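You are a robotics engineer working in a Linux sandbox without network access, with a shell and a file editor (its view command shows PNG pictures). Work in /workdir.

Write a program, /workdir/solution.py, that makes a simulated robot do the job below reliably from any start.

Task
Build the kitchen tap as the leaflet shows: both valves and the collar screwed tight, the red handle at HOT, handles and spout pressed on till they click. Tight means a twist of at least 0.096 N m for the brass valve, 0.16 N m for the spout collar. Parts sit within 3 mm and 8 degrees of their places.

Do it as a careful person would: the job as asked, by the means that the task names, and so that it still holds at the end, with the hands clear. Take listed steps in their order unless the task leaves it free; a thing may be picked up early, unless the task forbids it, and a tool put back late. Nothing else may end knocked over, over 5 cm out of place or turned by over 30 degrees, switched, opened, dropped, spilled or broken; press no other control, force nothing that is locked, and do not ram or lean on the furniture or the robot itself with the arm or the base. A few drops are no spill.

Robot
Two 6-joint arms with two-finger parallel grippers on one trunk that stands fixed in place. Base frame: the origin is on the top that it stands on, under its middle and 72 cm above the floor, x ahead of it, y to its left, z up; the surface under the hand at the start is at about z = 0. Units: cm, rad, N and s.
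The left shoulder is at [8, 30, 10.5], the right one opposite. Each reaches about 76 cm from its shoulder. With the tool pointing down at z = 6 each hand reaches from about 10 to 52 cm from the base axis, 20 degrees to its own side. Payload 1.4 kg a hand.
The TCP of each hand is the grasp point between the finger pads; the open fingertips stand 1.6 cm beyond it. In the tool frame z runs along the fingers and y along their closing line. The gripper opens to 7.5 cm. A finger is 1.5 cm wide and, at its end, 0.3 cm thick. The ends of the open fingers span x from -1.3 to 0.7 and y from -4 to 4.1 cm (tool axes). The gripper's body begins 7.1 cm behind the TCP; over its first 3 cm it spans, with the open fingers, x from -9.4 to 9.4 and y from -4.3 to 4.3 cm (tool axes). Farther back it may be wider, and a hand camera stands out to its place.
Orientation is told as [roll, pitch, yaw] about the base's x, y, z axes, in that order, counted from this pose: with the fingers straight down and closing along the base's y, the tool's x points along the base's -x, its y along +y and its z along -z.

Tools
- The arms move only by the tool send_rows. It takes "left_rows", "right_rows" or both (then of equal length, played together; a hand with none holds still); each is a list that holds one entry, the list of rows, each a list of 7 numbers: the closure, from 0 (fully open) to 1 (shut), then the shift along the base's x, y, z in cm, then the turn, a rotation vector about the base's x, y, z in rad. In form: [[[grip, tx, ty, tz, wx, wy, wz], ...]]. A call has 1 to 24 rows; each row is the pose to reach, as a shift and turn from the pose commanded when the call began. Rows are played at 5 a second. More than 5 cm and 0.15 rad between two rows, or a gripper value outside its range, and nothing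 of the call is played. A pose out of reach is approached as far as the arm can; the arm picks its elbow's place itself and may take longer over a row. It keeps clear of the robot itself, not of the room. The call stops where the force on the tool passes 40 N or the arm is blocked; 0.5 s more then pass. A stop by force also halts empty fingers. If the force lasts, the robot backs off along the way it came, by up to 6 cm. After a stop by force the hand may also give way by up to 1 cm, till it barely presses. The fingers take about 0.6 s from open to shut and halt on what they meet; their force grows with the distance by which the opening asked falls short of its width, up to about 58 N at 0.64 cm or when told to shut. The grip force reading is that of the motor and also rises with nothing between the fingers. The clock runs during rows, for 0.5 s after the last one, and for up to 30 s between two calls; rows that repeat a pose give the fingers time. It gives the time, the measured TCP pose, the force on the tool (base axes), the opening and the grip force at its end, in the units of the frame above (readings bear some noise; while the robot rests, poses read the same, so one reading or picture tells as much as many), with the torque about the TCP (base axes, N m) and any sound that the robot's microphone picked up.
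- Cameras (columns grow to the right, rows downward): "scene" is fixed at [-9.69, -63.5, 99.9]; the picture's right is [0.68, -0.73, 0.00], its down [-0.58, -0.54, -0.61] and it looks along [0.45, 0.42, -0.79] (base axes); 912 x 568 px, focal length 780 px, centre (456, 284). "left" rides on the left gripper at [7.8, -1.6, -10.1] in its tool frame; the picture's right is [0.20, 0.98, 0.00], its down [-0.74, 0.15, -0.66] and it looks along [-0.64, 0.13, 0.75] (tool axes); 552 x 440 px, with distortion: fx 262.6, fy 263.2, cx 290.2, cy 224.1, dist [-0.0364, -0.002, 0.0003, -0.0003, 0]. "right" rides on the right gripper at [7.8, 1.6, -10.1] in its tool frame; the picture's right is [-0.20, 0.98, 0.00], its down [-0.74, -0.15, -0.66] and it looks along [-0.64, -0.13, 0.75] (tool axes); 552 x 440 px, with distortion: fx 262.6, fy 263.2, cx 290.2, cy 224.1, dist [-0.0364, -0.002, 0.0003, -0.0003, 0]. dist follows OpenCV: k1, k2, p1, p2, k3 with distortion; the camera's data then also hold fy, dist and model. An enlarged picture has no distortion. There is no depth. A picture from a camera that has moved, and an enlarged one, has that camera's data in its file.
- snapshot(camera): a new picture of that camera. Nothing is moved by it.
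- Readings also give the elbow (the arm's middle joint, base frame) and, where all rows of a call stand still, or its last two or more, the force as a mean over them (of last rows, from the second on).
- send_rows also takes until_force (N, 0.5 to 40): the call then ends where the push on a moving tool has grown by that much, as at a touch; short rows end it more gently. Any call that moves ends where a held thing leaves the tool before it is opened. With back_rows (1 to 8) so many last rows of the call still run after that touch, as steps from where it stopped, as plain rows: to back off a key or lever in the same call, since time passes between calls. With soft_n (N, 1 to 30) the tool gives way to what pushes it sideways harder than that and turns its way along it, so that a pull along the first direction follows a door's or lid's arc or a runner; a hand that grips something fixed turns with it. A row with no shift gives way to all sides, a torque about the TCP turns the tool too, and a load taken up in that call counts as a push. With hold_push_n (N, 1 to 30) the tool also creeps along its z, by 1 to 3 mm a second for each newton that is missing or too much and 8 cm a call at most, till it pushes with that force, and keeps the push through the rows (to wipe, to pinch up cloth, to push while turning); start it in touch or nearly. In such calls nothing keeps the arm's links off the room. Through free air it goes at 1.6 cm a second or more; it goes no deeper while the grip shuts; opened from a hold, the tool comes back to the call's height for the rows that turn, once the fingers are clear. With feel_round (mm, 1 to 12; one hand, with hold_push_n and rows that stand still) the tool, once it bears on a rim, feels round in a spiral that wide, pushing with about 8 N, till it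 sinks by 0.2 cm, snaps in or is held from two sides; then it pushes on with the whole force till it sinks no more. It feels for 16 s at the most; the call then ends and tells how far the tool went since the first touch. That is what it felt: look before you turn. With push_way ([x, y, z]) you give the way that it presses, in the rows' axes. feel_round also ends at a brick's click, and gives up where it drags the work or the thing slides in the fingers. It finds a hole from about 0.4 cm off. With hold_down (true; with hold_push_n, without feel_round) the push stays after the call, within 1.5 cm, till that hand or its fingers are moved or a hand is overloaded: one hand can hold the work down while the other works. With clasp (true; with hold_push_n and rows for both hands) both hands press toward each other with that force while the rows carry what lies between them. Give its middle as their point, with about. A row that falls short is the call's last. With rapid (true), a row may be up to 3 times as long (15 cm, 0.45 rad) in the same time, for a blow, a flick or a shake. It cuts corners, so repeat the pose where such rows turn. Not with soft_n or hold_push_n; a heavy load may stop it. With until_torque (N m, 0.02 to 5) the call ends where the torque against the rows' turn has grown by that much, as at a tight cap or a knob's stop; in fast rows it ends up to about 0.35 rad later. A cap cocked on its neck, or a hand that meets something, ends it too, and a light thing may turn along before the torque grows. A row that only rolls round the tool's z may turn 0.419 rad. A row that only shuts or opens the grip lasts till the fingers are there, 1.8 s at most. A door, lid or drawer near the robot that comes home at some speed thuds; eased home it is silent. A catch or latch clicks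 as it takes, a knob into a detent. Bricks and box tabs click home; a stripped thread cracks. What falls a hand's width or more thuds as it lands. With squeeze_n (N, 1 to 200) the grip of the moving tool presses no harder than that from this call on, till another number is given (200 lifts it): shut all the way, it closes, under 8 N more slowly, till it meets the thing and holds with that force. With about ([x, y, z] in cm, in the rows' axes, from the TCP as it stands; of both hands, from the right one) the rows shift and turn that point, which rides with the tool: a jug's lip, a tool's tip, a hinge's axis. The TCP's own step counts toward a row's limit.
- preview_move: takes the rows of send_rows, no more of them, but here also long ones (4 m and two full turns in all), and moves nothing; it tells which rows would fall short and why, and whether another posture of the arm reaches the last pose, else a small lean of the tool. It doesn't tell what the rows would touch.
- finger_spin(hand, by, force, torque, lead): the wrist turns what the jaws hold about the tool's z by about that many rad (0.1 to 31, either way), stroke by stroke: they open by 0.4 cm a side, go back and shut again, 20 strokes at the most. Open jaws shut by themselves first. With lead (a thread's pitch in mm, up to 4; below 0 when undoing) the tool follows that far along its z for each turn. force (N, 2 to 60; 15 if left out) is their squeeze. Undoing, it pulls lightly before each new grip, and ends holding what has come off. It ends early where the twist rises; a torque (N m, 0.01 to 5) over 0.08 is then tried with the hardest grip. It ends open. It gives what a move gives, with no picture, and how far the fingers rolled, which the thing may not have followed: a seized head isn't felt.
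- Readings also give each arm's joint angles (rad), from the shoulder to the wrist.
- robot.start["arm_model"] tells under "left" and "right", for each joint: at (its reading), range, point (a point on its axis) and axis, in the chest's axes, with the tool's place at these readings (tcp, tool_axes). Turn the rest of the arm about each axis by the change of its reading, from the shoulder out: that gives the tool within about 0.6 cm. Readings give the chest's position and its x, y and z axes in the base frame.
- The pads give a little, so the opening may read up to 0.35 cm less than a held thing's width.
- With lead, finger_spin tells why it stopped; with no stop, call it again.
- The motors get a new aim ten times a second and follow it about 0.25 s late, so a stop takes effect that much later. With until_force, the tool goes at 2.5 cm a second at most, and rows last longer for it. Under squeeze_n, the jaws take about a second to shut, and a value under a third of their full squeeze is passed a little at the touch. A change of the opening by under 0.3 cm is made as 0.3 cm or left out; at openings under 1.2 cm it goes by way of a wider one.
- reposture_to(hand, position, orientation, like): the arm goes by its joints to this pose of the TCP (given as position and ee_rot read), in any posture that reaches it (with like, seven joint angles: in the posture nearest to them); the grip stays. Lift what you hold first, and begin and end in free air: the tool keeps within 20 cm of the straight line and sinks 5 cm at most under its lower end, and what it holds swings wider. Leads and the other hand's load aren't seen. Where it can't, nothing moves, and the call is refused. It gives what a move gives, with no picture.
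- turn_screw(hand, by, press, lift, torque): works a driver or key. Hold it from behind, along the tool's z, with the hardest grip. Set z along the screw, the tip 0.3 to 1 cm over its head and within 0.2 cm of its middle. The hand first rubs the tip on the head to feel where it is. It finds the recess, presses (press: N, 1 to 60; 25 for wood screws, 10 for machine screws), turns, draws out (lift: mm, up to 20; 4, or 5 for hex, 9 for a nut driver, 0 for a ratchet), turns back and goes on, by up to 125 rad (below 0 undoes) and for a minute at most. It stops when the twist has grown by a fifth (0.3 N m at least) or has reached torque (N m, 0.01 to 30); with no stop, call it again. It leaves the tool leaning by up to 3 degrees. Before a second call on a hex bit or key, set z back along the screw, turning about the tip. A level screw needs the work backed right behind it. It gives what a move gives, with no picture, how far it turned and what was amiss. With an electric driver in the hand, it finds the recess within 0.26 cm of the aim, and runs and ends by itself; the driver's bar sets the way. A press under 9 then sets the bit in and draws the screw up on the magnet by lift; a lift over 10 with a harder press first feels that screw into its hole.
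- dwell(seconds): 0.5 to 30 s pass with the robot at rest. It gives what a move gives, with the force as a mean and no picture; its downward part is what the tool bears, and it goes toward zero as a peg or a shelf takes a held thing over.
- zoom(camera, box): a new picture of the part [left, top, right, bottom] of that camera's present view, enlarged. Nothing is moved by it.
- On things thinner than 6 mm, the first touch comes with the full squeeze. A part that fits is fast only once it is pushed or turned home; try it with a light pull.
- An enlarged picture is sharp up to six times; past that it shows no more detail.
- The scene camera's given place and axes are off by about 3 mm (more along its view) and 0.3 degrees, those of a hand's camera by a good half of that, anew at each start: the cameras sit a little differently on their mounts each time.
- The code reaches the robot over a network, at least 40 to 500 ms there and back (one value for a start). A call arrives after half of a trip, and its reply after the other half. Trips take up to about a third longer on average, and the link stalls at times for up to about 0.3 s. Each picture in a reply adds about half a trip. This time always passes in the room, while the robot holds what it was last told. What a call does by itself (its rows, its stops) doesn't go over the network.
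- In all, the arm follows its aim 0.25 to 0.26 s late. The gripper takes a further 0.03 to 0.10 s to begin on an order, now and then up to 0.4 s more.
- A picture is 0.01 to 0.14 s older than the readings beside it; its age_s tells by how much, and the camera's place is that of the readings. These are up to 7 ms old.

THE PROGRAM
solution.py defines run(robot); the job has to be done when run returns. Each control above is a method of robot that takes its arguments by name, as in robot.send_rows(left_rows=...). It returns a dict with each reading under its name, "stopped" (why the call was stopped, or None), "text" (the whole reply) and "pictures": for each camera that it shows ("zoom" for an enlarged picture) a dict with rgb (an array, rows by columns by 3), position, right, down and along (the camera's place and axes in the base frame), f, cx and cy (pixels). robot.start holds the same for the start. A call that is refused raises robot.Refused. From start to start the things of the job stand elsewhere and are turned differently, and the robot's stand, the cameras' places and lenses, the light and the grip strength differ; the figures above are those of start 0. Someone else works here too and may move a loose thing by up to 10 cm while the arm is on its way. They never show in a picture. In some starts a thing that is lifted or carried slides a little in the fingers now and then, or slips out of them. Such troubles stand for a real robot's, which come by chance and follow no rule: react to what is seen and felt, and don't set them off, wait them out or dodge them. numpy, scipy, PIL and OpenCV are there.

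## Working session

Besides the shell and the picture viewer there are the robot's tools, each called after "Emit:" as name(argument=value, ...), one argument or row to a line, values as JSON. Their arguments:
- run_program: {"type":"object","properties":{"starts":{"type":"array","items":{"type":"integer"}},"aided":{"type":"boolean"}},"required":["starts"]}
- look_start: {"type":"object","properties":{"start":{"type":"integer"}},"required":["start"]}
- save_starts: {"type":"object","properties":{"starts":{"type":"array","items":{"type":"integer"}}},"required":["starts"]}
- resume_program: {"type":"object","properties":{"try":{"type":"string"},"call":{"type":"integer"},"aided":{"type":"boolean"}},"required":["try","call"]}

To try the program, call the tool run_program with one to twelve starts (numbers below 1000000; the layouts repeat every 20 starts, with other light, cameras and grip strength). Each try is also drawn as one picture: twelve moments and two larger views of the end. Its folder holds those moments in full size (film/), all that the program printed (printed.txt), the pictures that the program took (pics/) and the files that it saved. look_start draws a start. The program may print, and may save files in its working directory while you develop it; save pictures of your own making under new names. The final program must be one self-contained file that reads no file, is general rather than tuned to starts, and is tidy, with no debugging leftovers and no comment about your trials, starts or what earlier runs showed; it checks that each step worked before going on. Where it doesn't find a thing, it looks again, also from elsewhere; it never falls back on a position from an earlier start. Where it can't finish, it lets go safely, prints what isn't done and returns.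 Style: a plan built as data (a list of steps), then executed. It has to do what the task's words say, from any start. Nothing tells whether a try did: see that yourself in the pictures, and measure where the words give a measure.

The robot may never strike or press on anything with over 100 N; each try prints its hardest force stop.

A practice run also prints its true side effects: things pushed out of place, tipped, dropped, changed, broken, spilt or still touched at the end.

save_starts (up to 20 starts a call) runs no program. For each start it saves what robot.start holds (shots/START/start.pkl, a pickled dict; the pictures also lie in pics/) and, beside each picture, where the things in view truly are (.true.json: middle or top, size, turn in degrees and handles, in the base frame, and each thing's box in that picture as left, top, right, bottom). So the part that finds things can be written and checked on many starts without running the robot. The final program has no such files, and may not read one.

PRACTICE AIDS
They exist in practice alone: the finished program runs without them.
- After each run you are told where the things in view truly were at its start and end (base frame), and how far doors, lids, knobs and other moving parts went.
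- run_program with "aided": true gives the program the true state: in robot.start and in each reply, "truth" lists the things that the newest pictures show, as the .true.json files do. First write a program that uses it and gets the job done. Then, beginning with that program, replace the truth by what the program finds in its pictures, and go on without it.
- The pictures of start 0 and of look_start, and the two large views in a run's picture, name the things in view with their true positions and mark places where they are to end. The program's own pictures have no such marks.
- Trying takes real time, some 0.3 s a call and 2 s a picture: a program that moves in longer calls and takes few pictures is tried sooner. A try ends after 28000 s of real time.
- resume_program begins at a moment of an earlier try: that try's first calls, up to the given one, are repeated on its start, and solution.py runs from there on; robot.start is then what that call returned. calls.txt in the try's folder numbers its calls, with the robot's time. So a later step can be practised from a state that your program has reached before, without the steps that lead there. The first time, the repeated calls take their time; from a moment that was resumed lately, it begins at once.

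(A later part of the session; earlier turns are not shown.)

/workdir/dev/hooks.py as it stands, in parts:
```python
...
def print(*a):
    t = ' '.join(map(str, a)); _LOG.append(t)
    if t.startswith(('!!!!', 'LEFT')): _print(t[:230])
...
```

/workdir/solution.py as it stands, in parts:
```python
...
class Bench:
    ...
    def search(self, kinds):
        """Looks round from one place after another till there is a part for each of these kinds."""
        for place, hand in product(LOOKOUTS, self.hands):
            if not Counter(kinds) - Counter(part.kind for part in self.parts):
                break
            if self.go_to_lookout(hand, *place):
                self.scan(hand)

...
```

Emit:
run_program(
  starts=[124,125,126,127,128,129,130,131,132,133,134,135],
)

```text
start 124: the program ran to its end; ended at 2578 s after 1064 calls; force stops 0; side effects: none; picture: runs/035_start124/film.png
truly, at the start (base frame, cm): valve shroud middle [24.0, -26.8, 2.1], turned -90.0 degrees; valve shroud middle [27.5, -33.2, 2.1], turned -90.0 degrees; flow limiter middle [25.0, -13.0, 1.8], turned -90.0 degrees; spout bush middle [25.0, -5.5, 2.6], turned -90.0 degrees; brass valve middle [35.5, 13.0, 3.9], turned -90.0 degrees; red tap handle middle [42.5, 19.7, 2.7], turned -90.0 degrees; brass valve middle [42.8, 13.0, 3.9], turned -90.0 degrees; blue tap handle middle [38.3, 25.7, 2.7], turned -90.0 degrees; spout collar middle [25.0, 2.0, 2.3], turned -90.0 degrees; swan neck spout middle [33.2, -27.0, 3.4], turned -125.0 degrees; tap leaflet middle [60.9, -45.1, 13.3], turned -88.0 degrees; tap body middle [36.5, -4.0, 6.0], turned -90.0 degrees; tap kit board middle [32.5, -4.0, 1.4], turned -90.0 degrees; vice jaw middle [41.4, 64.0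, 9.3], slid to -0.2 (shut -0.2, open 5.5); worktop end piece middle [72.0, 45.0, 19.4], turned 0.0 degrees; vice handle middle [29.3, 64.0, 5.7], turned to 0.0 degrees (shut 0.0, open 4900.0)
truly, at the end (base frame, cm): valve shroud middle [36.6, 4.4, 10.5], turned -94.0 degrees; valve shroud middle [36.6, -12.5, 10.5], turned -47.0 degrees; brass valve middle [36.6, -12.5, 10.1], turned -90.0 degrees; red tap handle middle [36.6, 4.5, 13.0], turned -117.0 degrees; brass valve middle [36.6, 4.5, 10.1], turned -90.0 degrees; blue tap handle middle [36.6, -12.5, 13.0], turned -136.0 degrees; spout collar middle [36.6, -4.0, 10.5], turned -96.0 degrees; swan neck spout middle [30.1, -4.0, 19.4], turned -90.0 degrees; vice handle middle [29.3, 64.0, 5.7], turned to 0.0 degrees (shut 0.0, open 4900.0); orange t-shirt middle [7.7, -59.7, 4.4], its own corners (two of the hem, then the upper outer ends) [[-1.7, -60.5, 0.3], [8.7, -57.9, 0.2], [-0.4, -72.6, 1.2], [0.8, -53.8, 0.1]], the middle of its top edge [18.7, -62.9, 0.5], 12% lying open; vice jaw middle [41.4, 64.0, 9.3], slid to -0.2 (shut -0.2, open 5.5); tap leaflet middle [60.9, -45.1, 13.3], turned -88.0 degrees; tap body middle [36.6, -4.0, 6.0], turned -90.0 degrees; tap kit board middle [32.5, -4.0, 1.4], turned -90.0 degrees
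truly, parts that move: vice jaw slides from -2 (shut) to 55 (open) mm: -2 at the start, -2 to -2 on the way, -2 at the end; vice handle turns from 0 (shut) to 4900 (open) degrees: 0 at the start, 0 to 0 on the way, 0 at the end
LEFT []

start 125: the program ran to its end; ended at 2221 s after 1102 calls; force stops 0; side effects: none; picture: runs/035_start125/film.png
truly, at the start (base frame, cm): valve shroud middle [24.0, -26.8, 2.1], turned -90.0 degrees; valve shroud middle [27.5, -33.2, 2.1], turned -90.0 degrees; flow limiter middle [25.0, -13.0, 1.8], turned -90.0 degrees; spout bush middle [25.0, -5.5, 2.6], turned -90.0 degrees; brass valve middle [35.5, 13.0, 3.9], turned -90.0 degrees; red tap handle middle [42.5, 19.7, 2.7], turned -90.0 degrees; brass valve middle [42.8, 13.0, 3.9], turned -90.0 degrees; blue tap handle middle [38.3, 25.7, 2.7], turned -90.0 degrees; spout collar middle [25.0, 2.0, 2.3], turned -90.0 degrees; swan neck spout middle [33.2, -27.0, 3.4], turned -125.0 degrees; tap leaflet middle [58.6, -43.6, 13.3], turned -93.0 degrees; tap body middle [36.5, -4.0, 6.0], turned -90.0 degrees; tap kit board middle [32.5, -4.0, 1.4], turned -90.0 degrees; vice jaw middle [41.4, 64.0, 9.3], slid to -0.2 (shut -0.2, open 5.5); worktop end piece middle [72.0, 45.0, 19.4], turned 0.0 degrees; vice handle middle [29.3, 64.0, 5.7], turned to 0.0 degrees (shut 0.0, open 4900.0)
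truly, at the end (base frame, cm): valve shroud middle [36.6, 4.4, 10.5], turned -8.0 degrees; valve shroud middle [36.5, -12.6, 10.5], turned -50.0 degrees; brass valve middle [36.6, -12.6, 10.1], turned -91.0 degrees; red tap handle middle [36.6, 4.4, 13.0], turned -117.0 degrees; brass valve middle [36.6, 4.4, 10.1], turned -90.0 degrees; blue tap handle middle [36.6, -12.6, 13.0], turned -136.0 degrees; spout collar middle [36.6, -4.1, 10.5], turned -124.0 degrees; swan neck spout middle [30.2, -4.2, 19.4], turned -89.0 degrees; orange t-shirt middle [7.7, -59.7, 4.4], its own corners (two of the hem, then the upper outer ends) [[-1.7, -60.5, 0.3], [8.7, -57.9, 0.2], [-0.4, -72.6, 1.2], [0.8, -53.8, 0.1]], the middle of its top edge [18.7, -62.9, 0.5], 12% lying open; vice handle middle [29.3, 64.0, 5.7], turned to 0.0 degrees (shut 0.0, open 4900.0); vice jaw middle [41.4, 64.0, 9.3], slid to -0.2 (shut -0.2, open 5.5); tap leaflet middle [58.6, -43.6, 13.3], turned -93.0 degrees; tap body middle [36.6, -4.1, 6.0], turned -90.0 degrees; tap kit board middle [32.5, -4.0, 1.4], turned -90.0 degrees
truly, parts that move: vice jaw slides from -2 (shut) to 55 (open) mm: -2 at the start, -2 to -2 on the way, -2 at the end; vice handle turns from 0 (shut) to 4900 (open) degrees: 0 at the start, 0 to 0 on the way, 0 at the end
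LEFT []

start 126: the program ran to its end; ended at 2189 s after 1019 calls; force stops 0; side effects: none; picture: runs/035_start126/film.png
truly, at the start (base frame, cm): valve shroud middle [24.0, -26.8, 2.1], turned -90.0 degrees; valve shroud middle [27.5, -33.2, 2.1], turned -90.0 degrees; spout bush middle [25.0, -5.5, 2.6], turned -90.0 degrees; brass valve middle [35.5, 13.0, 3.9], turned -90.0 degrees; red tap handle middle [42.5, 19.7, 2.7], turned -90.0 degrees; brass valve middle [42.8, 13.0, 3.9], turned -90.0 degrees; blue tap handle middle [38.3, 25.7, 2.7], turned -90.0 degrees; spout collar middle [25.0, 2.0, 2.3], turned -90.0 degrees; swan neck spout middle [33.2, -27.0, 3.4], turned -125.0 degrees; tap leaflet middle [58.2, -44.9, 13.3], turned -91.0 degrees; tap body middle [36.5, -4.0, 6.0], turned -90.0 degrees; tap kit board middle [32.5, -4.0, 1.4], turned -90.0 degrees; vice jaw middle [41.4, 64.0, 9.3], slid to -0.2 (shut -0.2, open 5.5); worktop end piece middle [72.0, 45.0, 19.4], turned 0.0 degrees; vice handle middle [29.3, 64.0, 5.7], turned to 0.0 degrees (shut 0.0, open 4900.0); orange t-shirt middle [7.7, -59.7, 4.4], its own corners (two of the hem, then the upper outer ends) [[-1.7, -60.5, 0.3], [8.7, -57.9, 0.2], [-0.4, -72.6, 1.2], [0.8, -53.8, 0.1]], the middle of its top edge [18.7, -62.9, 0.5], 12% lying open
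truly, at the end (base frame, cm): valve shroud middle [36.6, 4.5, 10.5], turned -98.0 degrees; valve shroud middle [36.6, -12.5, 10.5], turned -50.0 degrees; brass valve middle [36.6, -12.5, 10.1], turned -89.0 degrees; red tap handle middle [36.6, 4.5, 13.0], turned -65.0 degrees; brass valve middle [36.6, 4.5, 10.1], turned -91.0 degrees; blue tap handle middle [36.6, -12.5, 13.0], turned -136.0 degrees; spout collar middle [36.6, -4.0, 10.5], turned -139.0 degrees; swan neck spout middle [30.1, -4.1, 19.4], turned -89.0 degrees; vice handle middle [29.3, 64.0, 5.7], turned to 0.0 degrees (shut 0.0, open 4900.0); orange t-shirt middle [7.7, -59.7, 4.4], its own corners (two of the hem, then the upper outer ends) [[-1.7, -60.5, 0.3], [8.7, -57.9, 0.2], [-0.4, -72.6, 1.2], [0.8, -53.8, 0.1]], the middle of its top edge [18.7, -62.9, 0.5], 12% lying open; vice jaw middle [41.4, 64.0, 9.3], slid to -0.2 (shut -0.2, open 5.5); tap leaflet middle [58.2, -44.9, 13.3], turned -91.0 degrees; tap body middle [36.6, -4.0, 6.0], turned -90.0 degrees; tap kit board middle [32.5, -4.0, 1.4], turned -90.0 degrees
truly, parts that move: vice jaw slides from -2 (shut) to 55 (open) mm: -2 at the start, -2 to -2 on the way, -2 at the end; vice handle turns from 0 (shut) to 4900 (open) degrees: 0 at the start, 0 to 0 on the way, 0 at the end
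!!!! trouble Trouble('the red handle is not where it was') ['perform:1641', 'put:1430', 'take:1352', 'locate:1236']
LEFT []

start 127: the program ran to its end; ended at 2585 s after 1005 calls; force stops 0; side effects: none; picture: runs/035_start127/film.png
truly, at the start (base frame, cm): valve shroud middle [24.0, -26.8, 2.1], turned -90.0 degrees; valve shroud middle [27.5, -33.2, 2.1], turned -90.0 degrees; spout bush middle [25.0, -5.5, 2.6], turned -90.0 degrees; brass valve middle [35.5, 13.0, 3.9], turned -90.0 degrees; red tap handle middle [42.5, 19.7, 2.7], turned -90.0 degrees; brass valve middle [42.8, 13.0, 3.9], turned -90.0 degrees; blue tap handle middle [38.3, 25.7, 2.7], turned -90.0 degrees; spout collar middle [25.0, 2.0, 2.3], turned -90.0 degrees; swan neck spout middle [33.2, -27.0, 3.4], turned -125.0 degrees; tap leaflet middle [61.0, -44.0, 13.3], turned -90.0 degrees; tap body middle [36.5, -4.0, 6.0], turned -90.0 degrees; tap kit board middle [32.5, -4.0, 1.4], turned -90.0 degrees; vice jaw middle [41.4, 64.0, 9.3], slid to -0.2 (shut -0.2, open 5.5); worktop end piece middle [72.0, 45.0, 19.4], turned 0.0 degrees; vice handle middle [29.3, 64.0, 5.7], turned to 0.0 degrees (shut 0.0, open 4900.0); orange t-shirt middle [7.7, -59.7, 4.4], its own corners (two of the hem, then the upper outer ends) [[-1.7, -60.5, 0.3], [8.7, -57.9, 0.2], [-0.4, -72.6, 1.2], [0.8, -53.8, 0.1]], the middle of its top edge [18.7, -62.9, 0.5], 12% lying open
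truly, at the end (base frame, cm): valve shroud middle [36.5, 4.5, 10.5], turned -95.0 degrees; valve shroud middle [36.5, -12.4, 10.5], turned -50.0 degrees; brass valve middle [36.6, -12.5, 10.1], turned -91.0 degrees; red tap handle middle [36.6, 4.5, 13.0], turned -113.0 degrees; brass valve middle [36.6, 4.5, 10.1], turned -91.0 degrees; blue tap handle middle [36.6, -12.5, 13.0], turned -139.0 degrees; spout collar middle [36.6, -4.0, 10.5], turned -138.0 degrees; swan neck spout middle [30.1, -4.2, 19.4], turned -88.0 degrees; vice handle middle [29.3, 64.0, 5.7], turned to 0.0 degrees (shut 0.0, open 4900.0); vice jaw middle [41.4, 64.0, 9.3], slid to -0.2 (shut -0.2, open 5.5); orange t-shirt middle [7.7, -59.7, 4.4], its own corners (two of the hem, then the upper outer ends) [[-1.7, -60.5, 0.3], [8.7, -57.9, 0.2], [-0.4, -72.6, 1.2], [0.8, -53.8, 0.1]], the middle of its top edge [18.7, -62.9, 0.5], 12% lying open; tap leaflet middle [61.0, -44.0, 13.3], turned -90.0 degrees; tap body middle [36.6, -4.0, 6.0], turned -90.0 degrees; tap kit board middle [32.5, -4.0, 1.4], turned -90.0 degrees
truly, parts that move: vice jaw slides from -2 (shut) to 55 (open) mm: -2 at the start, -2 to -2 on the way, -2 at the end; vice handle turns from 0 (shut) to 4900 (open) degrees: 0 at the start, 0 to 0 on the way, 0 at the end
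LEFT []

start 128: the program ran to its end; ended at 2506 s after 1051 calls; force stops 0; side effects: none; picture: runs/035_start128/film.png
truly, at the start (base frame, cm): valve shroud middle [24.0, -26.8, 2.1], turned -90.0 degrees; valve shroud middle [27.5, -33.2, 2.1], turned -90.0 degrees; spout bush middle [25.0, -5.5, 2.6], turned -90.0 degrees; brass valve middle [35.5, 13.0, 3.9], turned -90.0 degrees; red tap handle middle [42.5, 19.7, 2.7], turned -90.0 degrees; brass valve middle [42.8, 13.0, 3.9], turned -90.0 degrees; blue tap handle middle [38.3, 25.7, 2.7], turned -90.0 degrees; spout collar middle [25.0, 2.0, 2.3], turned -90.0 degrees; swan neck spout middle [33.2, -27.0, 3.4], turned -125.0 degrees; tap leaflet middle [59.9, -45.8, 13.3], turned -86.0 degrees; tap body middle [36.5, -4.0, 6.0], turned -90.0 degrees; tap kit board middle [32.5, -4.0, 1.4], turned -90.0 degrees; vice jaw middle [41.4, 64.0, 9.3], slid to -0.2 (shut -0.2, open 5.5); worktop end piece middle [72.0, 45.0, 19.4], turned 0.0 degrees; vice handle middle [29.3, 64.0, 5.7], turned to 0.0 degrees (shut 0.0, open 4900.0); orange t-shirt middle [7.7, -59.7, 4.4], its own corners (two of the hem, then the upper outer ends) [[-1.7, -60.5, 0.3], [8.7, -57.9, 0.2], [-0.4, -72.6, 1.2], [0.8, -53.8, 0.1]], the middle of its top edge [18.7, -62.9, 0.5], 12% lying open
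truly, at the end (base frame, cm): valve shroud middle [36.6, 4.6, 10.5], turned -99.0 degrees; valve shroud middle [36.6, -12.4, 10.5], turned -50.0 degrees; brass valve middle [36.6, -12.5, 10.1], turned -91.0 degrees; red tap handle middle [36.6, 4.5, 13.0], turned -115.0 degrees; brass valve middle [36.6, 4.5, 10.1], turned -91.0 degrees; blue tap handle middle [36.6, -12.5, 13.0], turned -135.0 degrees; spout collar middle [36.6, -4.0, 10.5], turned -124.0 degrees; swan neck spout middle [30.1, -4.0, 19.4], turned -89.0 degrees; vice handle middle [29.3, 64.0, 5.7], turned to 0.0 degrees (shut 0.0, open 4900.0); vice jaw middle [41.4, 64.0, 9.3], slid to -0.2 (shut -0.2, open 5.5); orange t-shirt middle [7.7, -59.7, 4.4], its own corners (two of the hem, then the upper outer ends) [[-1.7, -60.5, 0.3], [8.7, -57.9, 0.2], [-0.4, -72.6, 1.2], [0.8, -53.8, 0.1]], the middle of its top edge [18.7, -62.9, 0.5], 12% lying open; tap leaflet middle [59.9, -45.8, 13.3], turned -86.0 degrees; tap body middle [36.6, -4.0, 6.0], turned -90.0 degrees; tap kit board middle [32.5, -4.0, 1.4], turned -90.0 degrees
truly, parts that move: vice jaw slides from -2 (shut) to 55 (open) mm: -2 at the start, -2 to -2 on the way, -2 at the end; vice handle turns from 0 (shut) to 4900 (open) degrees: 0 at the start, 0 to 0 on the way, 0 at the end
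!!!! trouble Trouble('the fingers have caught the valve amiss') ['perform:1641', 'put:1430', 'take:1362']
LEFT []

start 129: the program ran to its end; ended at 2280 s after 1038 calls; force stops 0; side effects: none; picture: runs/035_start129/film.png
truly, at the start (base frame, cm): valve shroud middle [24.0, -26.8, 2.1], turned -90.0 degrees; valve shroud middle [27.5, -33.2, 2.1], turned -90.0 degrees; spout bush middle [25.0, -5.5, 2.6], turned -90.0 degrees; brass valve middle [35.5, 13.0, 3.9], turned -90.0 degrees; red tap handle middle [42.5, 19.7, 2.7], turned -90.0 degrees; brass valve middle [42.8, 13.0, 3.9], turned -90.0 degrees; blue tap handle middle [38.3, 25.7, 2.7], turned -90.0 degrees; spout collar middle [25.0, 2.0, 2.3], turned -90.0 degrees; swan neck spout middle [33.2, -27.0, 3.4], turned -125.0 degrees; tap leaflet middle [57.8, -45.2, 13.3], turned -88.0 degrees; tap body middle [36.5, -4.0, 6.0], turned -90.0 degrees; tap kit board middle [32.5, -4.0, 1.4], turned -90.0 degrees; vice jaw middle [41.4, 64.0, 9.3], slid to -0.2 (shut -0.2, open 5.5); worktop end piece middle [72.0, 45.0, 19.4], turned 0.0 degrees; vice handle middle [29.3, 64.0, 5.7], turned to 0.0 degrees (shut 0.0, open 4900.0); orange t-shirt middle [7.7, -59.7, 4.4], its own corners (two of the hem, then the upper outer ends) [[-1.7, -60.5, 0.3], [8.7, -57.9, 0.2], [-0.4, -72.6, 1.2], [0.8, -53.8, 0.1]], the middle of its top edge [18.7, -62.9, 0.5], 12% lying open
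truly, at the end (base frame, cm): valve shroud middle [36.4, 4.5, 10.5], turned -97.0 degrees; valve shroud middle [36.5, -12.5, 10.5], turned -51.0 degrees; brass valve middle [36.5, -12.4, 10.1], turned -90.0 degrees; red tap handle middle [36.5, 4.6, 13.0], turned -114.0 degrees; brass valve middle [36.5, 4.6, 10.1], turned -91.0 degrees; blue tap handle middle [36.5, -12.4, 13.0], turned -137.0 degrees; spout collar middle [36.5, -3.9, 10.5], turned -78.0 degrees; swan neck spout middle [30.1, -4.1, 19.4], turned -89.0 degrees; vice handle middle [29.3, 64.0, 5.7], turned to 0.0 degrees (shut 0.0, open 4900.0); vice jaw middle [41.4, 64.0, 9.3], slid to -0.2 (shut -0.2, open 5.5); orange t-shirt middle [7.7, -59.7, 4.4], its own corners (two of the hem, then the upper outer ends) [[-1.7, -60.5, 0.3], [8.7, -57.9, 0.2], [-0.4, -72.6, 1.2], [0.8, -53.8, 0.1]], the middle of its top edge [18.7, -62.9, 0.5], 12% lying open; tap leaflet middle [57.8, -45.2, 13.3], turned -88.0 degrees; tap body middle [36.5, -3.9, 6.0], turned -90.0 degrees; tap kit board middle [32.5, -4.0, 1.4], turned -90.0 degrees
truly, parts that move: vice jaw slides from -2 (shut) to 55 (open) mm: -2 at the start, -2 to -2 on the way, -2 at the end; vice handle turns from 0 (shut) to 4900 (open) degrees: 0 at the start, 0 to 0 on the way, 0 at the end
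LEFT []

start 130: the program ran to its end; ended at 2200 s after 1011 calls; force stops 0; side effects: none; picture: runs/035_start130/film.png
truly, at the start (base frame, cm): valve shroud middle [24.0, -26.8, 2.1], turned -90.0 degrees; valve shroud middle [27.5, -33.2, 2.1], turned -90.0 degrees; flow limiter middle [25.0, -13.0, 1.8], turned -90.0 degrees; spout bush middle [25.0, -5.5, 2.6], turned -90.0 degrees; brass valve middle [35.5, 13.0, 3.9], turned -90.0 degrees; red tap handle middle [42.5, 19.7, 2.7], turned -90.0 degrees; brass valve middle [42.8, 13.0, 3.9], turned -90.0 degrees; blue tap handle middle [38.3, 25.7, 2.7], turned -90.0 degrees; spout collar middle [25.0, 2.0, 2.3], turned -90.0 degrees; swan neck spout middle [33.2, -27.0, 3.4], turned -125.0 degrees; tap leaflet middle [58.9, -44.2, 13.3], turned -90.0 degrees; tap body middle [36.5, -4.0, 6.0], turned -90.0 degrees; tap kit board middle [32.5, -4.0, 1.4], turned -90.0 degrees; vice jaw middle [41.4, 64.0, 9.3], slid to -0.2 (shut -0.2, open 5.5); worktop end piece middle [72.0, 45.0, 19.4], turned 0.0 degrees; vice handle middle [29.3, 64.0, 5.7], turned to 0.0 degrees (shut 0.0, open 4900.0)
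truly, at the end (base frame, cm): valve shroud middle [36.6, 4.5, 10.5], turned -98.0 degrees; valve shroud middle [36.5, -12.5, 10.5], turned -51.0 degrees; brass valve middle [36.6, -12.4, 10.1], turned -90.0 degrees; red tap handle middle [36.6, 4.6, 13.0], turned -114.0 degrees; brass valve middle [36.6, 4.6, 10.1], turned -90.0 degrees; blue tap handle middle [36.6, -12.4, 13.0], turned -137.0 degrees; spout collar middle [36.6, -3.9, 10.5], turned -125.0 degrees; swan neck spout middle [30.1, -4.0, 19.4], turned -90.0 degrees; vice handle middle [29.3, 64.0, 5.7], turned to 0.0 degrees (shut 0.0, open 4900.0); orange t-shirt middle [7.7, -59.7, 4.4], its own corners (two of the hem, then the upper outer ends) [[-1.7, -60.5, 0.3], [8.7, -57.9, 0.2], [-0.4, -72.6, 1.2], [0.8, -53.8, 0.1]], the middle of its top edge [18.7, -62.9, 0.5], 12% lying open; vice jaw middle [41.4, 64.0, 9.3], slid to -0.2 (shut -0.2, open 5.5); tap leaflet middle [58.9, -44.2, 13.3], turned -90.0 degrees; tap body middle [36.6, -3.9, 6.0], turned -90.0 degrees; tap kit board middle [32.5, -4.0, 1.4], turned -90.0 degrees
truly, parts that move: vice jaw slides from -2 (shut) to 55 (open) mm: -2 at the start, -2 to -2 on the way, -2 at the end; vice handle turns from 0 (shut) to 4900 (open) degrees: 0 at the start, 0 to 0 on the way, 0 at the end
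LEFT []

start 131: the program ran to its end; ended at 2523 s after 1059 calls; force stops 0; side effects: none; picture: runs/035_start131/film.png
truly, at the start (base frame, cm): valve shroud middle [24.0, -26.8, 2.1], turned -90.0 degrees; valve shroud middle [27.5, -33.2, 2.1], turned -90.0 degrees; flow limiter middle [25.0, -13.0, 1.8], turned -90.0 degrees; spout bush middle [25.0, -5.5, 2.6], turned -90.0 degrees; brass valve middle [35.5, 13.0, 3.9], turned -90.0 degrees; red tap handle middle [42.5, 19.7, 2.7], turned -90.0 degrees; brass valve middle [42.8, 13.0, 3.9], turned -90.0 degrees; blue tap handle middle [38.3, 25.7, 2.7], turned -90.0 degrees; spout collar middle [25.0, 2.0, 2.3], turned -90.0 degrees; swan neck spout middle [33.2, -27.0, 3.4], turned -125.0 degrees; tap leaflet middle [60.3, -44.2, 13.3], turned -88.0 degrees; tap body middle [36.5, -4.0, 6.0], turned -90.0 degrees; tap kit board middle [32.5, -4.0, 1.4], turned -90.0 degrees; vice jaw middle [41.4, 64.0, 9.3], slid to -0.2 (shut -0.2, open 5.5); worktop end piece middle [72.0, 45.0, 19.4], turned 0.0 degrees; orange t-shirt middle [7.7, -59.7, 4.4], its own corners (two of the hem, then the upper outer ends) [[-1.7, -60.5, 0.3], [8.7, -57.9, 0.2], [-0.4, -72.6, 1.2], [0.8, -53.8, 0.1]], the middle of its top edge [18.7, -62.9, 0.5], 12% lying open
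truly, at the end (base frame, cm): valve shroud middle [36.6, 4.4, 10.5], turned -9.0 degrees; valve shroud middle [36.5, -12.5, 10.5], turned -50.0 degrees; brass valve middle [36.5, -12.5, 10.1], turned -90.0 degrees; red tap handle middle [36.6, 4.5, 13.0], turned -116.0 degrees; brass valve middle [36.6, 4.5, 10.1], turned -91.0 degrees; blue tap handle middle [36.5, -12.5, 13.0], turned -135.0 degrees; spout collar middle [36.6, -4.0, 10.5], turned -83.0 degrees; swan neck spout middle [30.1, -4.0, 19.4], turned -90.0 degrees; orange t-shirt middle [7.7, -59.7, 4.4], its own corners (two of the hem, then the upper outer ends) [[-1.7, -60.5, 0.3], [8.7, -57.9, 0.2], [-0.4, -72.6, 1.2], [0.8, -53.8, 0.1]], the middle of its top edge [18.7, -62.9, 0.5], 12% lying open; vice jaw middle [41.4, 64.0, 9.3], slid to -0.2 (shut -0.2, open 5.5); tap leaflet middle [60.3, -44.2, 13.3], turned -88.0 degrees; tap body middle [36.6, -4.0, 6.0], turned -90.0 degrees; tap kit board middle [32.5, -4.0, 1.4], turned -90.0 degrees
truly, parts that move: vice jaw slides from -2 (shut) to 55 (open) mm: -2 at the start, -2 to -2 on the way, -2 at the end
LEFT []

start 132: the program ran to its end; ended at 2314 s after 1036 calls; force stops 0; side effects: none; picture: runs/035_start132/film.png
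truly, at the start (base frame, cm): valve shroud middle [24.0, -26.8, 2.1], turned -90.0 degrees; valve shroud middle [27.5, -33.2, 2.1], turned -90.0 degrees; flow limiter middle [25.0, -13.0, 1.8], turned -90.0 degrees; spout bush middle [25.0, -5.5, 2.6], turned -90.0 degrees; brass valve middle [35.5, 13.0, 3.9], turned -90.0 degrees; red tap handle middle [42.5, 19.7, 2.7], turned -90.0 degrees; brass valve middle [42.8, 13.0, 3.9], turned -90.0 degrees; blue tap handle middle [38.3, 25.7, 2.7], turned -90.0 degrees; spout collar middle [25.0, 2.0, 2.3], turned -90.0 degrees; swan neck spout middle [33.2, -27.0, 3.4], turned -125.0 degrees; tap leaflet middle [59.6, -43.7, 13.3], turned -90.0 degrees; tap body middle [36.5, -4.0, 6.0], turned -90.0 degrees; tap kit board middle [32.5, -4.0, 1.4], turned -90.0 degrees; vice jaw middle [41.4, 64.0, 9.3], slid to -0.2 (shut -0.2, open 5.5); worktop end piece middle [72.0, 45.0, 19.4], turned 0.0 degrees; orange t-shirt middle [7.7, -59.7, 4.4], its own corners (two of the hem, then the upper outer ends) [[-1.7, -60.5, 0.3], [8.7, -57.9, 0.2], [-0.4, -72.6, 1.2], [0.8, -53.8, 0.1]], the middle of its top edge [18.7, -62.9, 0.5], 12% lying open
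truly, at the end (base frame, cm): valve shroud middle [36.6, 4.6, 10.5], turned -98.0 degrees; valve shroud middle [36.6, -12.4, 10.5], turned -52.0 degrees; brass valve middle [36.6, -12.4, 10.1], turned -91.0 degrees; red tap handle middle [36.6, 4.6, 13.0], turned -114.0 degrees; brass valve middle [36.6, 4.6, 10.1], turned -91.0 degrees; blue tap handle middle [36.6, -12.4, 13.0], turned -136.0 degrees; spout collar middle [36.6, -3.9, 10.5], turned -82.0 degrees; swan neck spout middle [30.1, -4.0, 19.4], turned -89.0 degrees; orange t-shirt middle [7.7, -59.7, 4.4], its own corners (two of the hem, then the upper outer ends) [[-1.7, -60.5, 0.3], [8.7, -57.9, 0.2], [-0.4, -72.6, 1.2], [0.8, -53.8, 0.1]], the middle of its top edge [18.7, -62.9, 0.5], 12% lying open; vice jaw middle [41.4, 64.0, 9.3], slid to -0.2 (shut -0.2, open 5.5); tap leaflet middle [59.6, -43.7, 13.3], turned -90.0 degrees; tap body middle [36.6, -3.9, 6.0], turned -90.0 degrees; tap kit board middle [32.5, -4.0, 1.4], turned -90.0 degrees
truly, parts that move: vice jaw slides from -2 (shut) to 55 (open) mm: -2 at the start, -2 to -2 on the way, -2 at the end
LEFT []

start 133: the program ran to its end; ended at 2215 s after 1072 calls; force stops 0; side effects: none; picture: runs/035_start133/film.png
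truly, at the start (base frame, cm): valve shroud middle [24.0, -26.8, 2.1], turned -90.0 degrees; valve shroud middle [27.5, -33.2, 2.1], turned -90.0 degrees; flow limiter middle [25.0, -13.0, 1.8], turned -90.0 degrees; spout bush middle [25.0, -5.5, 2.6], turned -90.0 degrees; brass valve middle [35.5, 13.0, 3.9], turned -90.0 degrees; red tap handle middle [42.5, 19.7, 2.7], turned -90.0 degrees; brass valve middle [42.8, 13.0, 3.9], turned -90.0 degrees; blue tap handle middle [38.3, 25.7, 2.7], turned -90.0 degrees; spout collar middle [25.0, 2.0, 2.3], turned -90.0 degrees; swan neck spout middle [33.2, -27.0, 3.4], turned -125.0 degrees; tap leaflet middle [59.0, -43.5, 13.3], turned -90.0 degrees; tap body middle [36.5, -4.0, 6.0], turned -90.0 degrees; tap kit board middle [32.5, -4.0, 1.4], turned -90.0 degrees; vice jaw middle [41.4, 64.0, 9.3], slid to -0.2 (shut -0.2, open 5.5); worktop end piece middle [72.0, 45.0, 19.4], turned 0.0 degrees; vice handle middle [29.3, 64.0, 5.7], turned to 0.0 degrees (shut 0.0, open 4900.0)
truly, at the end (base frame, cm): valve shroud middle [36.6, 4.5, 10.5], turned -95.0 degrees; valve shroud middle [36.6, -12.5, 10.5], turned -48.0 degrees; brass valve middle [36.6, -12.4, 10.1], turned -90.0 degrees; red tap handle middle [36.6, 4.6, 13.0], turned -114.0 degrees; brass valve middle [36.6, 4.6, 10.1], turned -91.0 degrees; blue tap handle middle [36.6, -12.4, 13.0], turned -136.0 degrees; spout collar middle [36.6, -3.9, 10.5], turned -135.0 degrees; swan neck spout middle [30.1, -4.0, 19.4], turned -89.0 degrees; vice handle middle [29.3, 64.0, 5.7], turned to 0.0 degrees (shut 0.0, open 4900.0); orange t-shirt middle [7.7, -59.7, 4.4], its own corners (two of the hem, then the upper outer ends) [[-1.7, -60.5, 0.3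], [8.7, -57.9, 0.2], [-0.4, -72.6, 1.2], [0.8, -53.8, 0.1]], the middle of its top edge [18.7, -62.9, 0.5], 12% lying open; vice jaw middle [41.4, 64.0, 9.3], slid to -0.2 (shut -0.2, open 5.5); tap leaflet middle [59.0, -43.5, 13.3], turned -90.0 degrees; tap body middle [36.6, -3.9, 6.0], turned -90.0 degrees; tap kit board middle [32.5, -4.0, 1.4], turned -90.0 degrees
truly, parts that move: vice jaw slides from -2 (shut) to 55 (open) mm: -2 at the start, -2 to -2 on the way, -2 at the end; vice handle turns from 0 (shut) to 4900 (open) degrees: 0 at the start, 0 to 0 on the way, 0 at the end
LEFT []

start 134: the program ran to its end; ended at 2658 s after 1113 calls; force stops 0; side effects: none; picture: runs/035_start134/film.png
truly, at the start (base frame, cm): valve shroud middle [24.0, -26.8, 2.1], turned -90.0 degrees; valve shroud middle [27.5, -33.2, 2.1], turned -90.0 degrees; spout bush middle [25.0, -5.5, 2.6], turned -90.0 degrees; brass valve middle [35.5, 13.0, 3.9], turned -90.0 degrees; red tap handle middle [42.5, 19.7, 2.7], turned -90.0 degrees; brass valve middle [42.8, 13.0, 3.9], turned -90.0 degrees; blue tap handle middle [38.3, 25.7, 2.7], turned -90.0 degrees; spout collar middle [25.0, 2.0, 2.3], turned -90.0 degrees; swan neck spout middle [33.2, -27.0, 3.4], turned -125.0 degrees; tap leaflet middle [59.4, -45.5, 13.3], turned -87.0 degrees; tap body middle [36.5, -4.0, 6.0], turned -90.0 degrees; tap kit board middle [32.5, -4.0, 1.4], turned -90.0 degrees; vice jaw middle [41.4, 64.0, 9.3], slid to -0.2 (shut -0.2, open 5.5); worktop end piece middle [72.0, 45.0, 19.4], turned 0.0 degrees; vice handle middle [29.3, 64.0, 5.7], turned to 0.0 degrees (shut 0.0, open 4900.0); orange t-shirt middle [7.7, -59.7, 4.4], its own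 corners (two of the hem, then the upper outer ends) [[-1.7, -60.5, 0.3], [8.7, -57.9, 0.2], [-0.4, -72.6, 1.2], [0.8, -53.8, 0.1]], the middle of its top edge [18.7, -62.9, 0.5], 12% lying open
truly, at the end (base frame, cm): valve shroud middle [36.5, 4.5, 10.5], turned -96.0 degrees; valve shroud middle [36.5, -12.5, 10.5], turned -98.0 degrees; brass valve middle [36.5, -12.5, 10.1], turned -91.0 degrees; red tap handle middle [36.6, 4.5, 13.0], turned -114.0 degrees; brass valve middle [36.6, 4.5, 10.1], turned -91.0 degrees; blue tap handle middle [36.5, -12.5, 13.0], turned -135.0 degrees; spout collar middle [36.6, -4.0, 10.5], turned -125.0 degrees; swan neck spout middle [30.1, -4.1, 19.4], turned -89.0 degrees; vice handle middle [29.3, 64.0, 5.7], turned to 0.0 degrees (shut 0.0, open 4900.0); orange t-shirt middle [7.7, -59.7, 4.4], its own corners (two of the hem, then the upper outer ends) [[-1.7, -60.5, 0.3], [8.7, -57.9, 0.2], [-0.4, -72.6, 1.2], [0.8, -53.8, 0.1]], the middle of its top edge [18.7, -62.9, 0.5], 12% lying open; vice jaw middle [41.4, 64.0, 9.3], slid to -0.2 (shut -0.2, open 5.5); tap leaflet middle [59.4, -45.5, 13.3], turned -87.0 degrees; tap body middle [36.6, -4.0, 6.0], turned -90.0 degrees; tap kit board middle [32.5, -4.0, 1.4], turned -90.0 degrees
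truly, parts that move: vice jaw slides from -2 (shut) to 55 (open) mm: -2 at the start, -2 to -2 on the way, -2 at the end; vice handle turns from 0 (shut) to 4900 (open) degrees: 0 at the start, 0 to 0 on the way, 0 at the end
!!!! trouble Trouble('the shroud is not where it was') ['perform:1641', 'put:1430', 'take:1354', 'locate:1236']
LEFT []

start 135: the program ran to its end; ended at 2400 s after 1004 calls; force stops 0; side effects: none; picture: runs/035_start135/film.png
truly, at the start (base frame, cm): valve shroud middle [24.0, -26.8, 2.1], turned -90.0 degrees; valve shroud middle [27.5, -33.2, 2.1], turned -90.0 degrees; spout bush middle [25.0, -5.5, 2.6], turned -90.0 degrees; brass valve middle [35.5, 13.0, 3.9], turned -90.0 degrees; red tap handle middle [42.5, 19.7, 2.7], turned -90.0 degrees; brass valve middle [42.8, 13.0, 3.9], turned -90.0 degrees; blue tap handle middle [38.3, 25.7, 2.7], turned -90.0 degrees; spout collar middle [25.0, 2.0, 2.3], turned -90.0 degrees; swan neck spout middle [33.2, -27.0, 3.4], turned -125.0 degrees; tap leaflet middle [59.5, -45.8, 13.3], turned -85.0 degrees; tap body middle [36.5, -4.0, 6.0], turned -90.0 degrees; tap kit board middle [32.5, -4.0, 1.4], turned -90.0 degrees; vice jaw middle [41.4, 64.0, 9.3], slid to -0.2 (shut -0.2, open 5.5); worktop end piece middle [72.0, 45.0, 19.4], turned 0.0 degrees; vice handle middle [29.3, 64.0, 5.7], turned to 0.0 degrees (shut 0.0, open 4900.0); orange t-shirt middle [7.7, -59.7, 4.4], its own corners (two of the hem, then the upper outer ends) [[-1.7, -60.5, 0.3], [8.7, -57.9, 0.2], [-0.4, -72.6, 1.2], [0.8, -53.8, 0.1]], the middle of its top edge [18.7, -62.9, 0.5], 12% lying open
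truly, at the end (base frame, cm): valve shroud middle [36.7, 4.4, 10.5], turned -7.0 degrees; valve shroud middle [36.6, -12.5, 10.5], turned -51.0 degrees; brass valve middle [36.6, -12.5, 10.1], turned -90.0 degrees; red tap handle middle [36.6, 4.5, 13.0], turned -114.0 degrees; brass valve middle [36.6, 4.5, 10.1], turned -91.0 degrees; blue tap handle middle [36.6, -12.5, 13.0], turned -137.0 degrees; spout collar middle [36.6, -4.0, 10.5], turned -79.0 degrees; swan neck spout middle [30.1, -4.1, 19.4], turned -90.0 degrees; vice handle middle [29.3, 64.0, 5.7], turned to 0.0 degrees (shut 0.0, open 4900.0); orange t-shirt middle [7.7, -59.7, 4.4], its own corners (two of the hem, then the upper outer ends) [[-1.7, -60.5, 0.3], [8.7, -57.9, 0.2], [-0.4, -72.6, 1.2], [0.8, -53.8, 0.1]], the middle of its top edge [18.7, -62.9, 0.5], 12% lying open; vice jaw middle [41.4, 64.0, 9.3], slid to -0.2 (shut -0.2, open 5.5); tap leaflet middle [59.5, -45.8, 13.3], turned -85.0 degrees; tap body middle [36.6, -4.0, 6.0], turned -90.0 degrees; tap kit board middle [32.5, -4.0, 1.4], turned -90.0 degrees
truly, parts that move: vice jaw slides from -2 (shut) to 55 (open) mm: -2 at the start, -2 to -2 on the way, -2 at the end; vice handle turns from 0 (shut) to 4900 (open) degrees: 0 at the start, 0 to 0 on the way, 0 at the end
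LEFT []
```

```bash
cd /workdir; cat src/*.py > solution.py; cp solution.py tmp/final_v3.py; python3 dev/lint.py; diff tmp/final_v2.py solution.py; cat > tmp/bush3.py <<'E'
import sys,re,glob
for d in sys.argv[1:]:
  for f in sorted(glob.glob(f'/workdir/runs/{d}*/log.txt')):
    on=False; out=[]
    for l in open(f).read().split('\n'):
        l=re.sub(r' +',' ',l).replace('[ ','[').replace(' ]',']')
        if l.startswith('#### step'): on='bush' in l; low=False
        if not on: continue
        if 'lowered short' in l: low=True
        if not low: continue
        m=re.search(r'hold2 foot \[(\S+) (\S+) (\S+)\].*lean (\S+)',l)
        if m: out.append(f'{m[3]}/{m[4]}')
        m=re.search(r'push (\d+) (\w+) foot',l)
        if m: out.append(f'P{m[1]}')
        m=re.search(r'follow (\S+) bush',l)
        if m: out.append(f'F{m[1]}')
        if l.startswith('!!!!'): out.append(l[:70])
    print(f.split('/')[-2][4:], ' '.join(out))
E
python3 tmp/bush3.py 035; grep -ah "tightened" runs/035*/log.txt | awk '{k=$1; v=$(NF-2); if(!(k in lo)||v<lo[k])lo[k]=v; if(v>hi[k])hi[k]=v} END{for(k in lo)print k,lo[k],hi[k]}'
```

```text
unused local moved in joined
unused local x0 in joined
unused local y0 in joined
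unused local z in joined
unused local s in along
unused local width in gripper_points
unused local reach in fit
unused local radius in circle
unused local middle in fit_standing
unused local held in placed
unused local sight in anchor
unused local place in identify
unused local foot in spout_from_foot
unused local middle in follow_spout
unused local thorough in review
unused globals {'run'}
unused methods {'__str__', '__init__'} unused attrs set()
unknown {'STIFFNESS', 'RIM'}
lines 1760 long []
919c919
<     "bush": Handling(None, ROUND, 2.3, 2.8, 1.1, 38, NIPPLE, NIPPLE - 0.3, 8.4, driven=9.7),
---
>     "bush": Handling(None, ROUND, 2.3, 2.8, 1.1, 38, NIPPLE, NIPPLE - 0.3, 8.4, driven=9.8),
1397,1401c1397,1410
<         """Pushes the held part on into its tight socket."""
<         for force in range(8, 33, 3):
<             above = hand.load[2, 3] - goal[2, 3]
<             if above < 0 or not hand.push(raised(goal, above) @ inv(hand.hold), force):
<                 break
---
>         """Pushes the held part on into its tight socket. On the rim or aslant it would tip, so that is mended first."""
>         force = 5
>         for _ in range(32):
>             self.cross_check(hand)
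>             miss = hand.load[:3, 3] - goal[:3, 3]
>             straight = raised(goal, miss[2]) @ inv(hand.hold)
>             perched = hand.load[2, 3] > hand.part.how.let_go + 0.1 and norm(miss[:2]) > 0.08
>             if miss[2] > 0 and (perched or lean_of(hand.load) > 4 * DEG):
>                 hand.nudge(straight, 0.12)
>                 continue
>             force += 3
>             if miss[2] < 0 or force > 32 or not hand.push(straight, force):
>                 return
>         raise Trouble(f"the {hand.part.kind} does not go straight into its socket")
1437c1446,1447
<         if part.kind != "limiter" and self.follow(hand, part) + how.home > how.let_go + how.slack + 0.1:
---
>         drop = max(0.0, part.pose[2, 3] - how.home) * bool(how.driven)  # past the tight place it may fall home
>         if part.kind != "limiter" and self.follow(hand, part, drop) + how.home > how.let_go + how.slack + 0.1:
start124 10.7/2.3 10.7/2.5 10.33/0.1 P8 10.08/0.3 P11 9.92/0.4 P14 9.73/0.5 F1.57 F1.34 F1.38 F-0.12
start125 10.51/0.5 10.5/0.6 P8 10.33/0.4 P11 10.12/0.4 P14 10.06/0.4 P17 9.9/0.3 P20 9.88/0.6 P23 9.19/0.9 F0.95 F0.73 F0.72 F-0.15
start126 10.51/1.0 10.5/1.1 P8 10.24/0.7 P11 10.06/0.6 P14 9.88/0.5 P17 9.37/0.8 F1.17 F0.94 F0.91 F-0.15
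start127 10.5/0.8 10.49/0.8 P8 10.34/0.6 P11 10.13/0.4 P14 9.93/0.2 P17 9.79/0.4 F1.55 F1.37 F1.36 F-0.15
start128 10.53/1.3 10.52/1.3 P8 10.17/1.5 P11 9.94/0.9 P14 9.75/0.8 F1.43 F1.27 F1.28 F-0.16
start129 10.52/1.9 10.52/1.9 P8 10.29/0.7 P11 10.11/0.5 P14 9.92/0.3 P17 9.8/0.3 F1.64 F1.38 F1.38 F-0.14
start130 10.51/2.0 10.51/2.0 P8 10.29/0.6 P11 10.11/0.2 P14 10.07/0.4 P17 9.91/0.1 P20 9.68/0.2 F1.56 F1.29 F1.33 F-0.13
start131 10.49/1.7 10.47/1.9 P8 10.28/0.5 P11 10.1/0.3 P14 9.9/0.5 P17 9.88/0.5 P20 9.52/0.4 F1.44 F1.13 F1.13 F-0.14
start132 10.58/0.4 10.58/0.6 P8 10.33/1.0 P11 9.95/1.0 P14 9.79/0.5 F1.53 F1.33 F1.35 F-0.15
start133 10.5/0.5 10.49/0.4 P8 10.28/0.5 P11 10.06/0.5 P14 9.89/0.6 P17 9.44/0.8 F1.31 F1.03 F1.05 F-0.18
start134 10.71/2.1 10.71/2.2 10.72/1.5 10.74/0.6 10.74/0.5 10.74/0.4 10.74/0.5 10.74/0.6 10.75/0.3 10.85/1.2 10.35/0.4 P8 10.33/0.2 P11 10.14/0.5 P14 9.96/0.4 P17 9.61/0.4 F1.26 F1.17 F1.14 F-0.13
start135 10.4/0.7 10.4/0.5 P8 10.31/0.6 P11 10.11/0.2 P14 9.89/0.1 P17 9.6/0.3 F1.40 F1.14 F1.12 F-0.17
valve 0.39 0.66
collar 0.46 0.67
```

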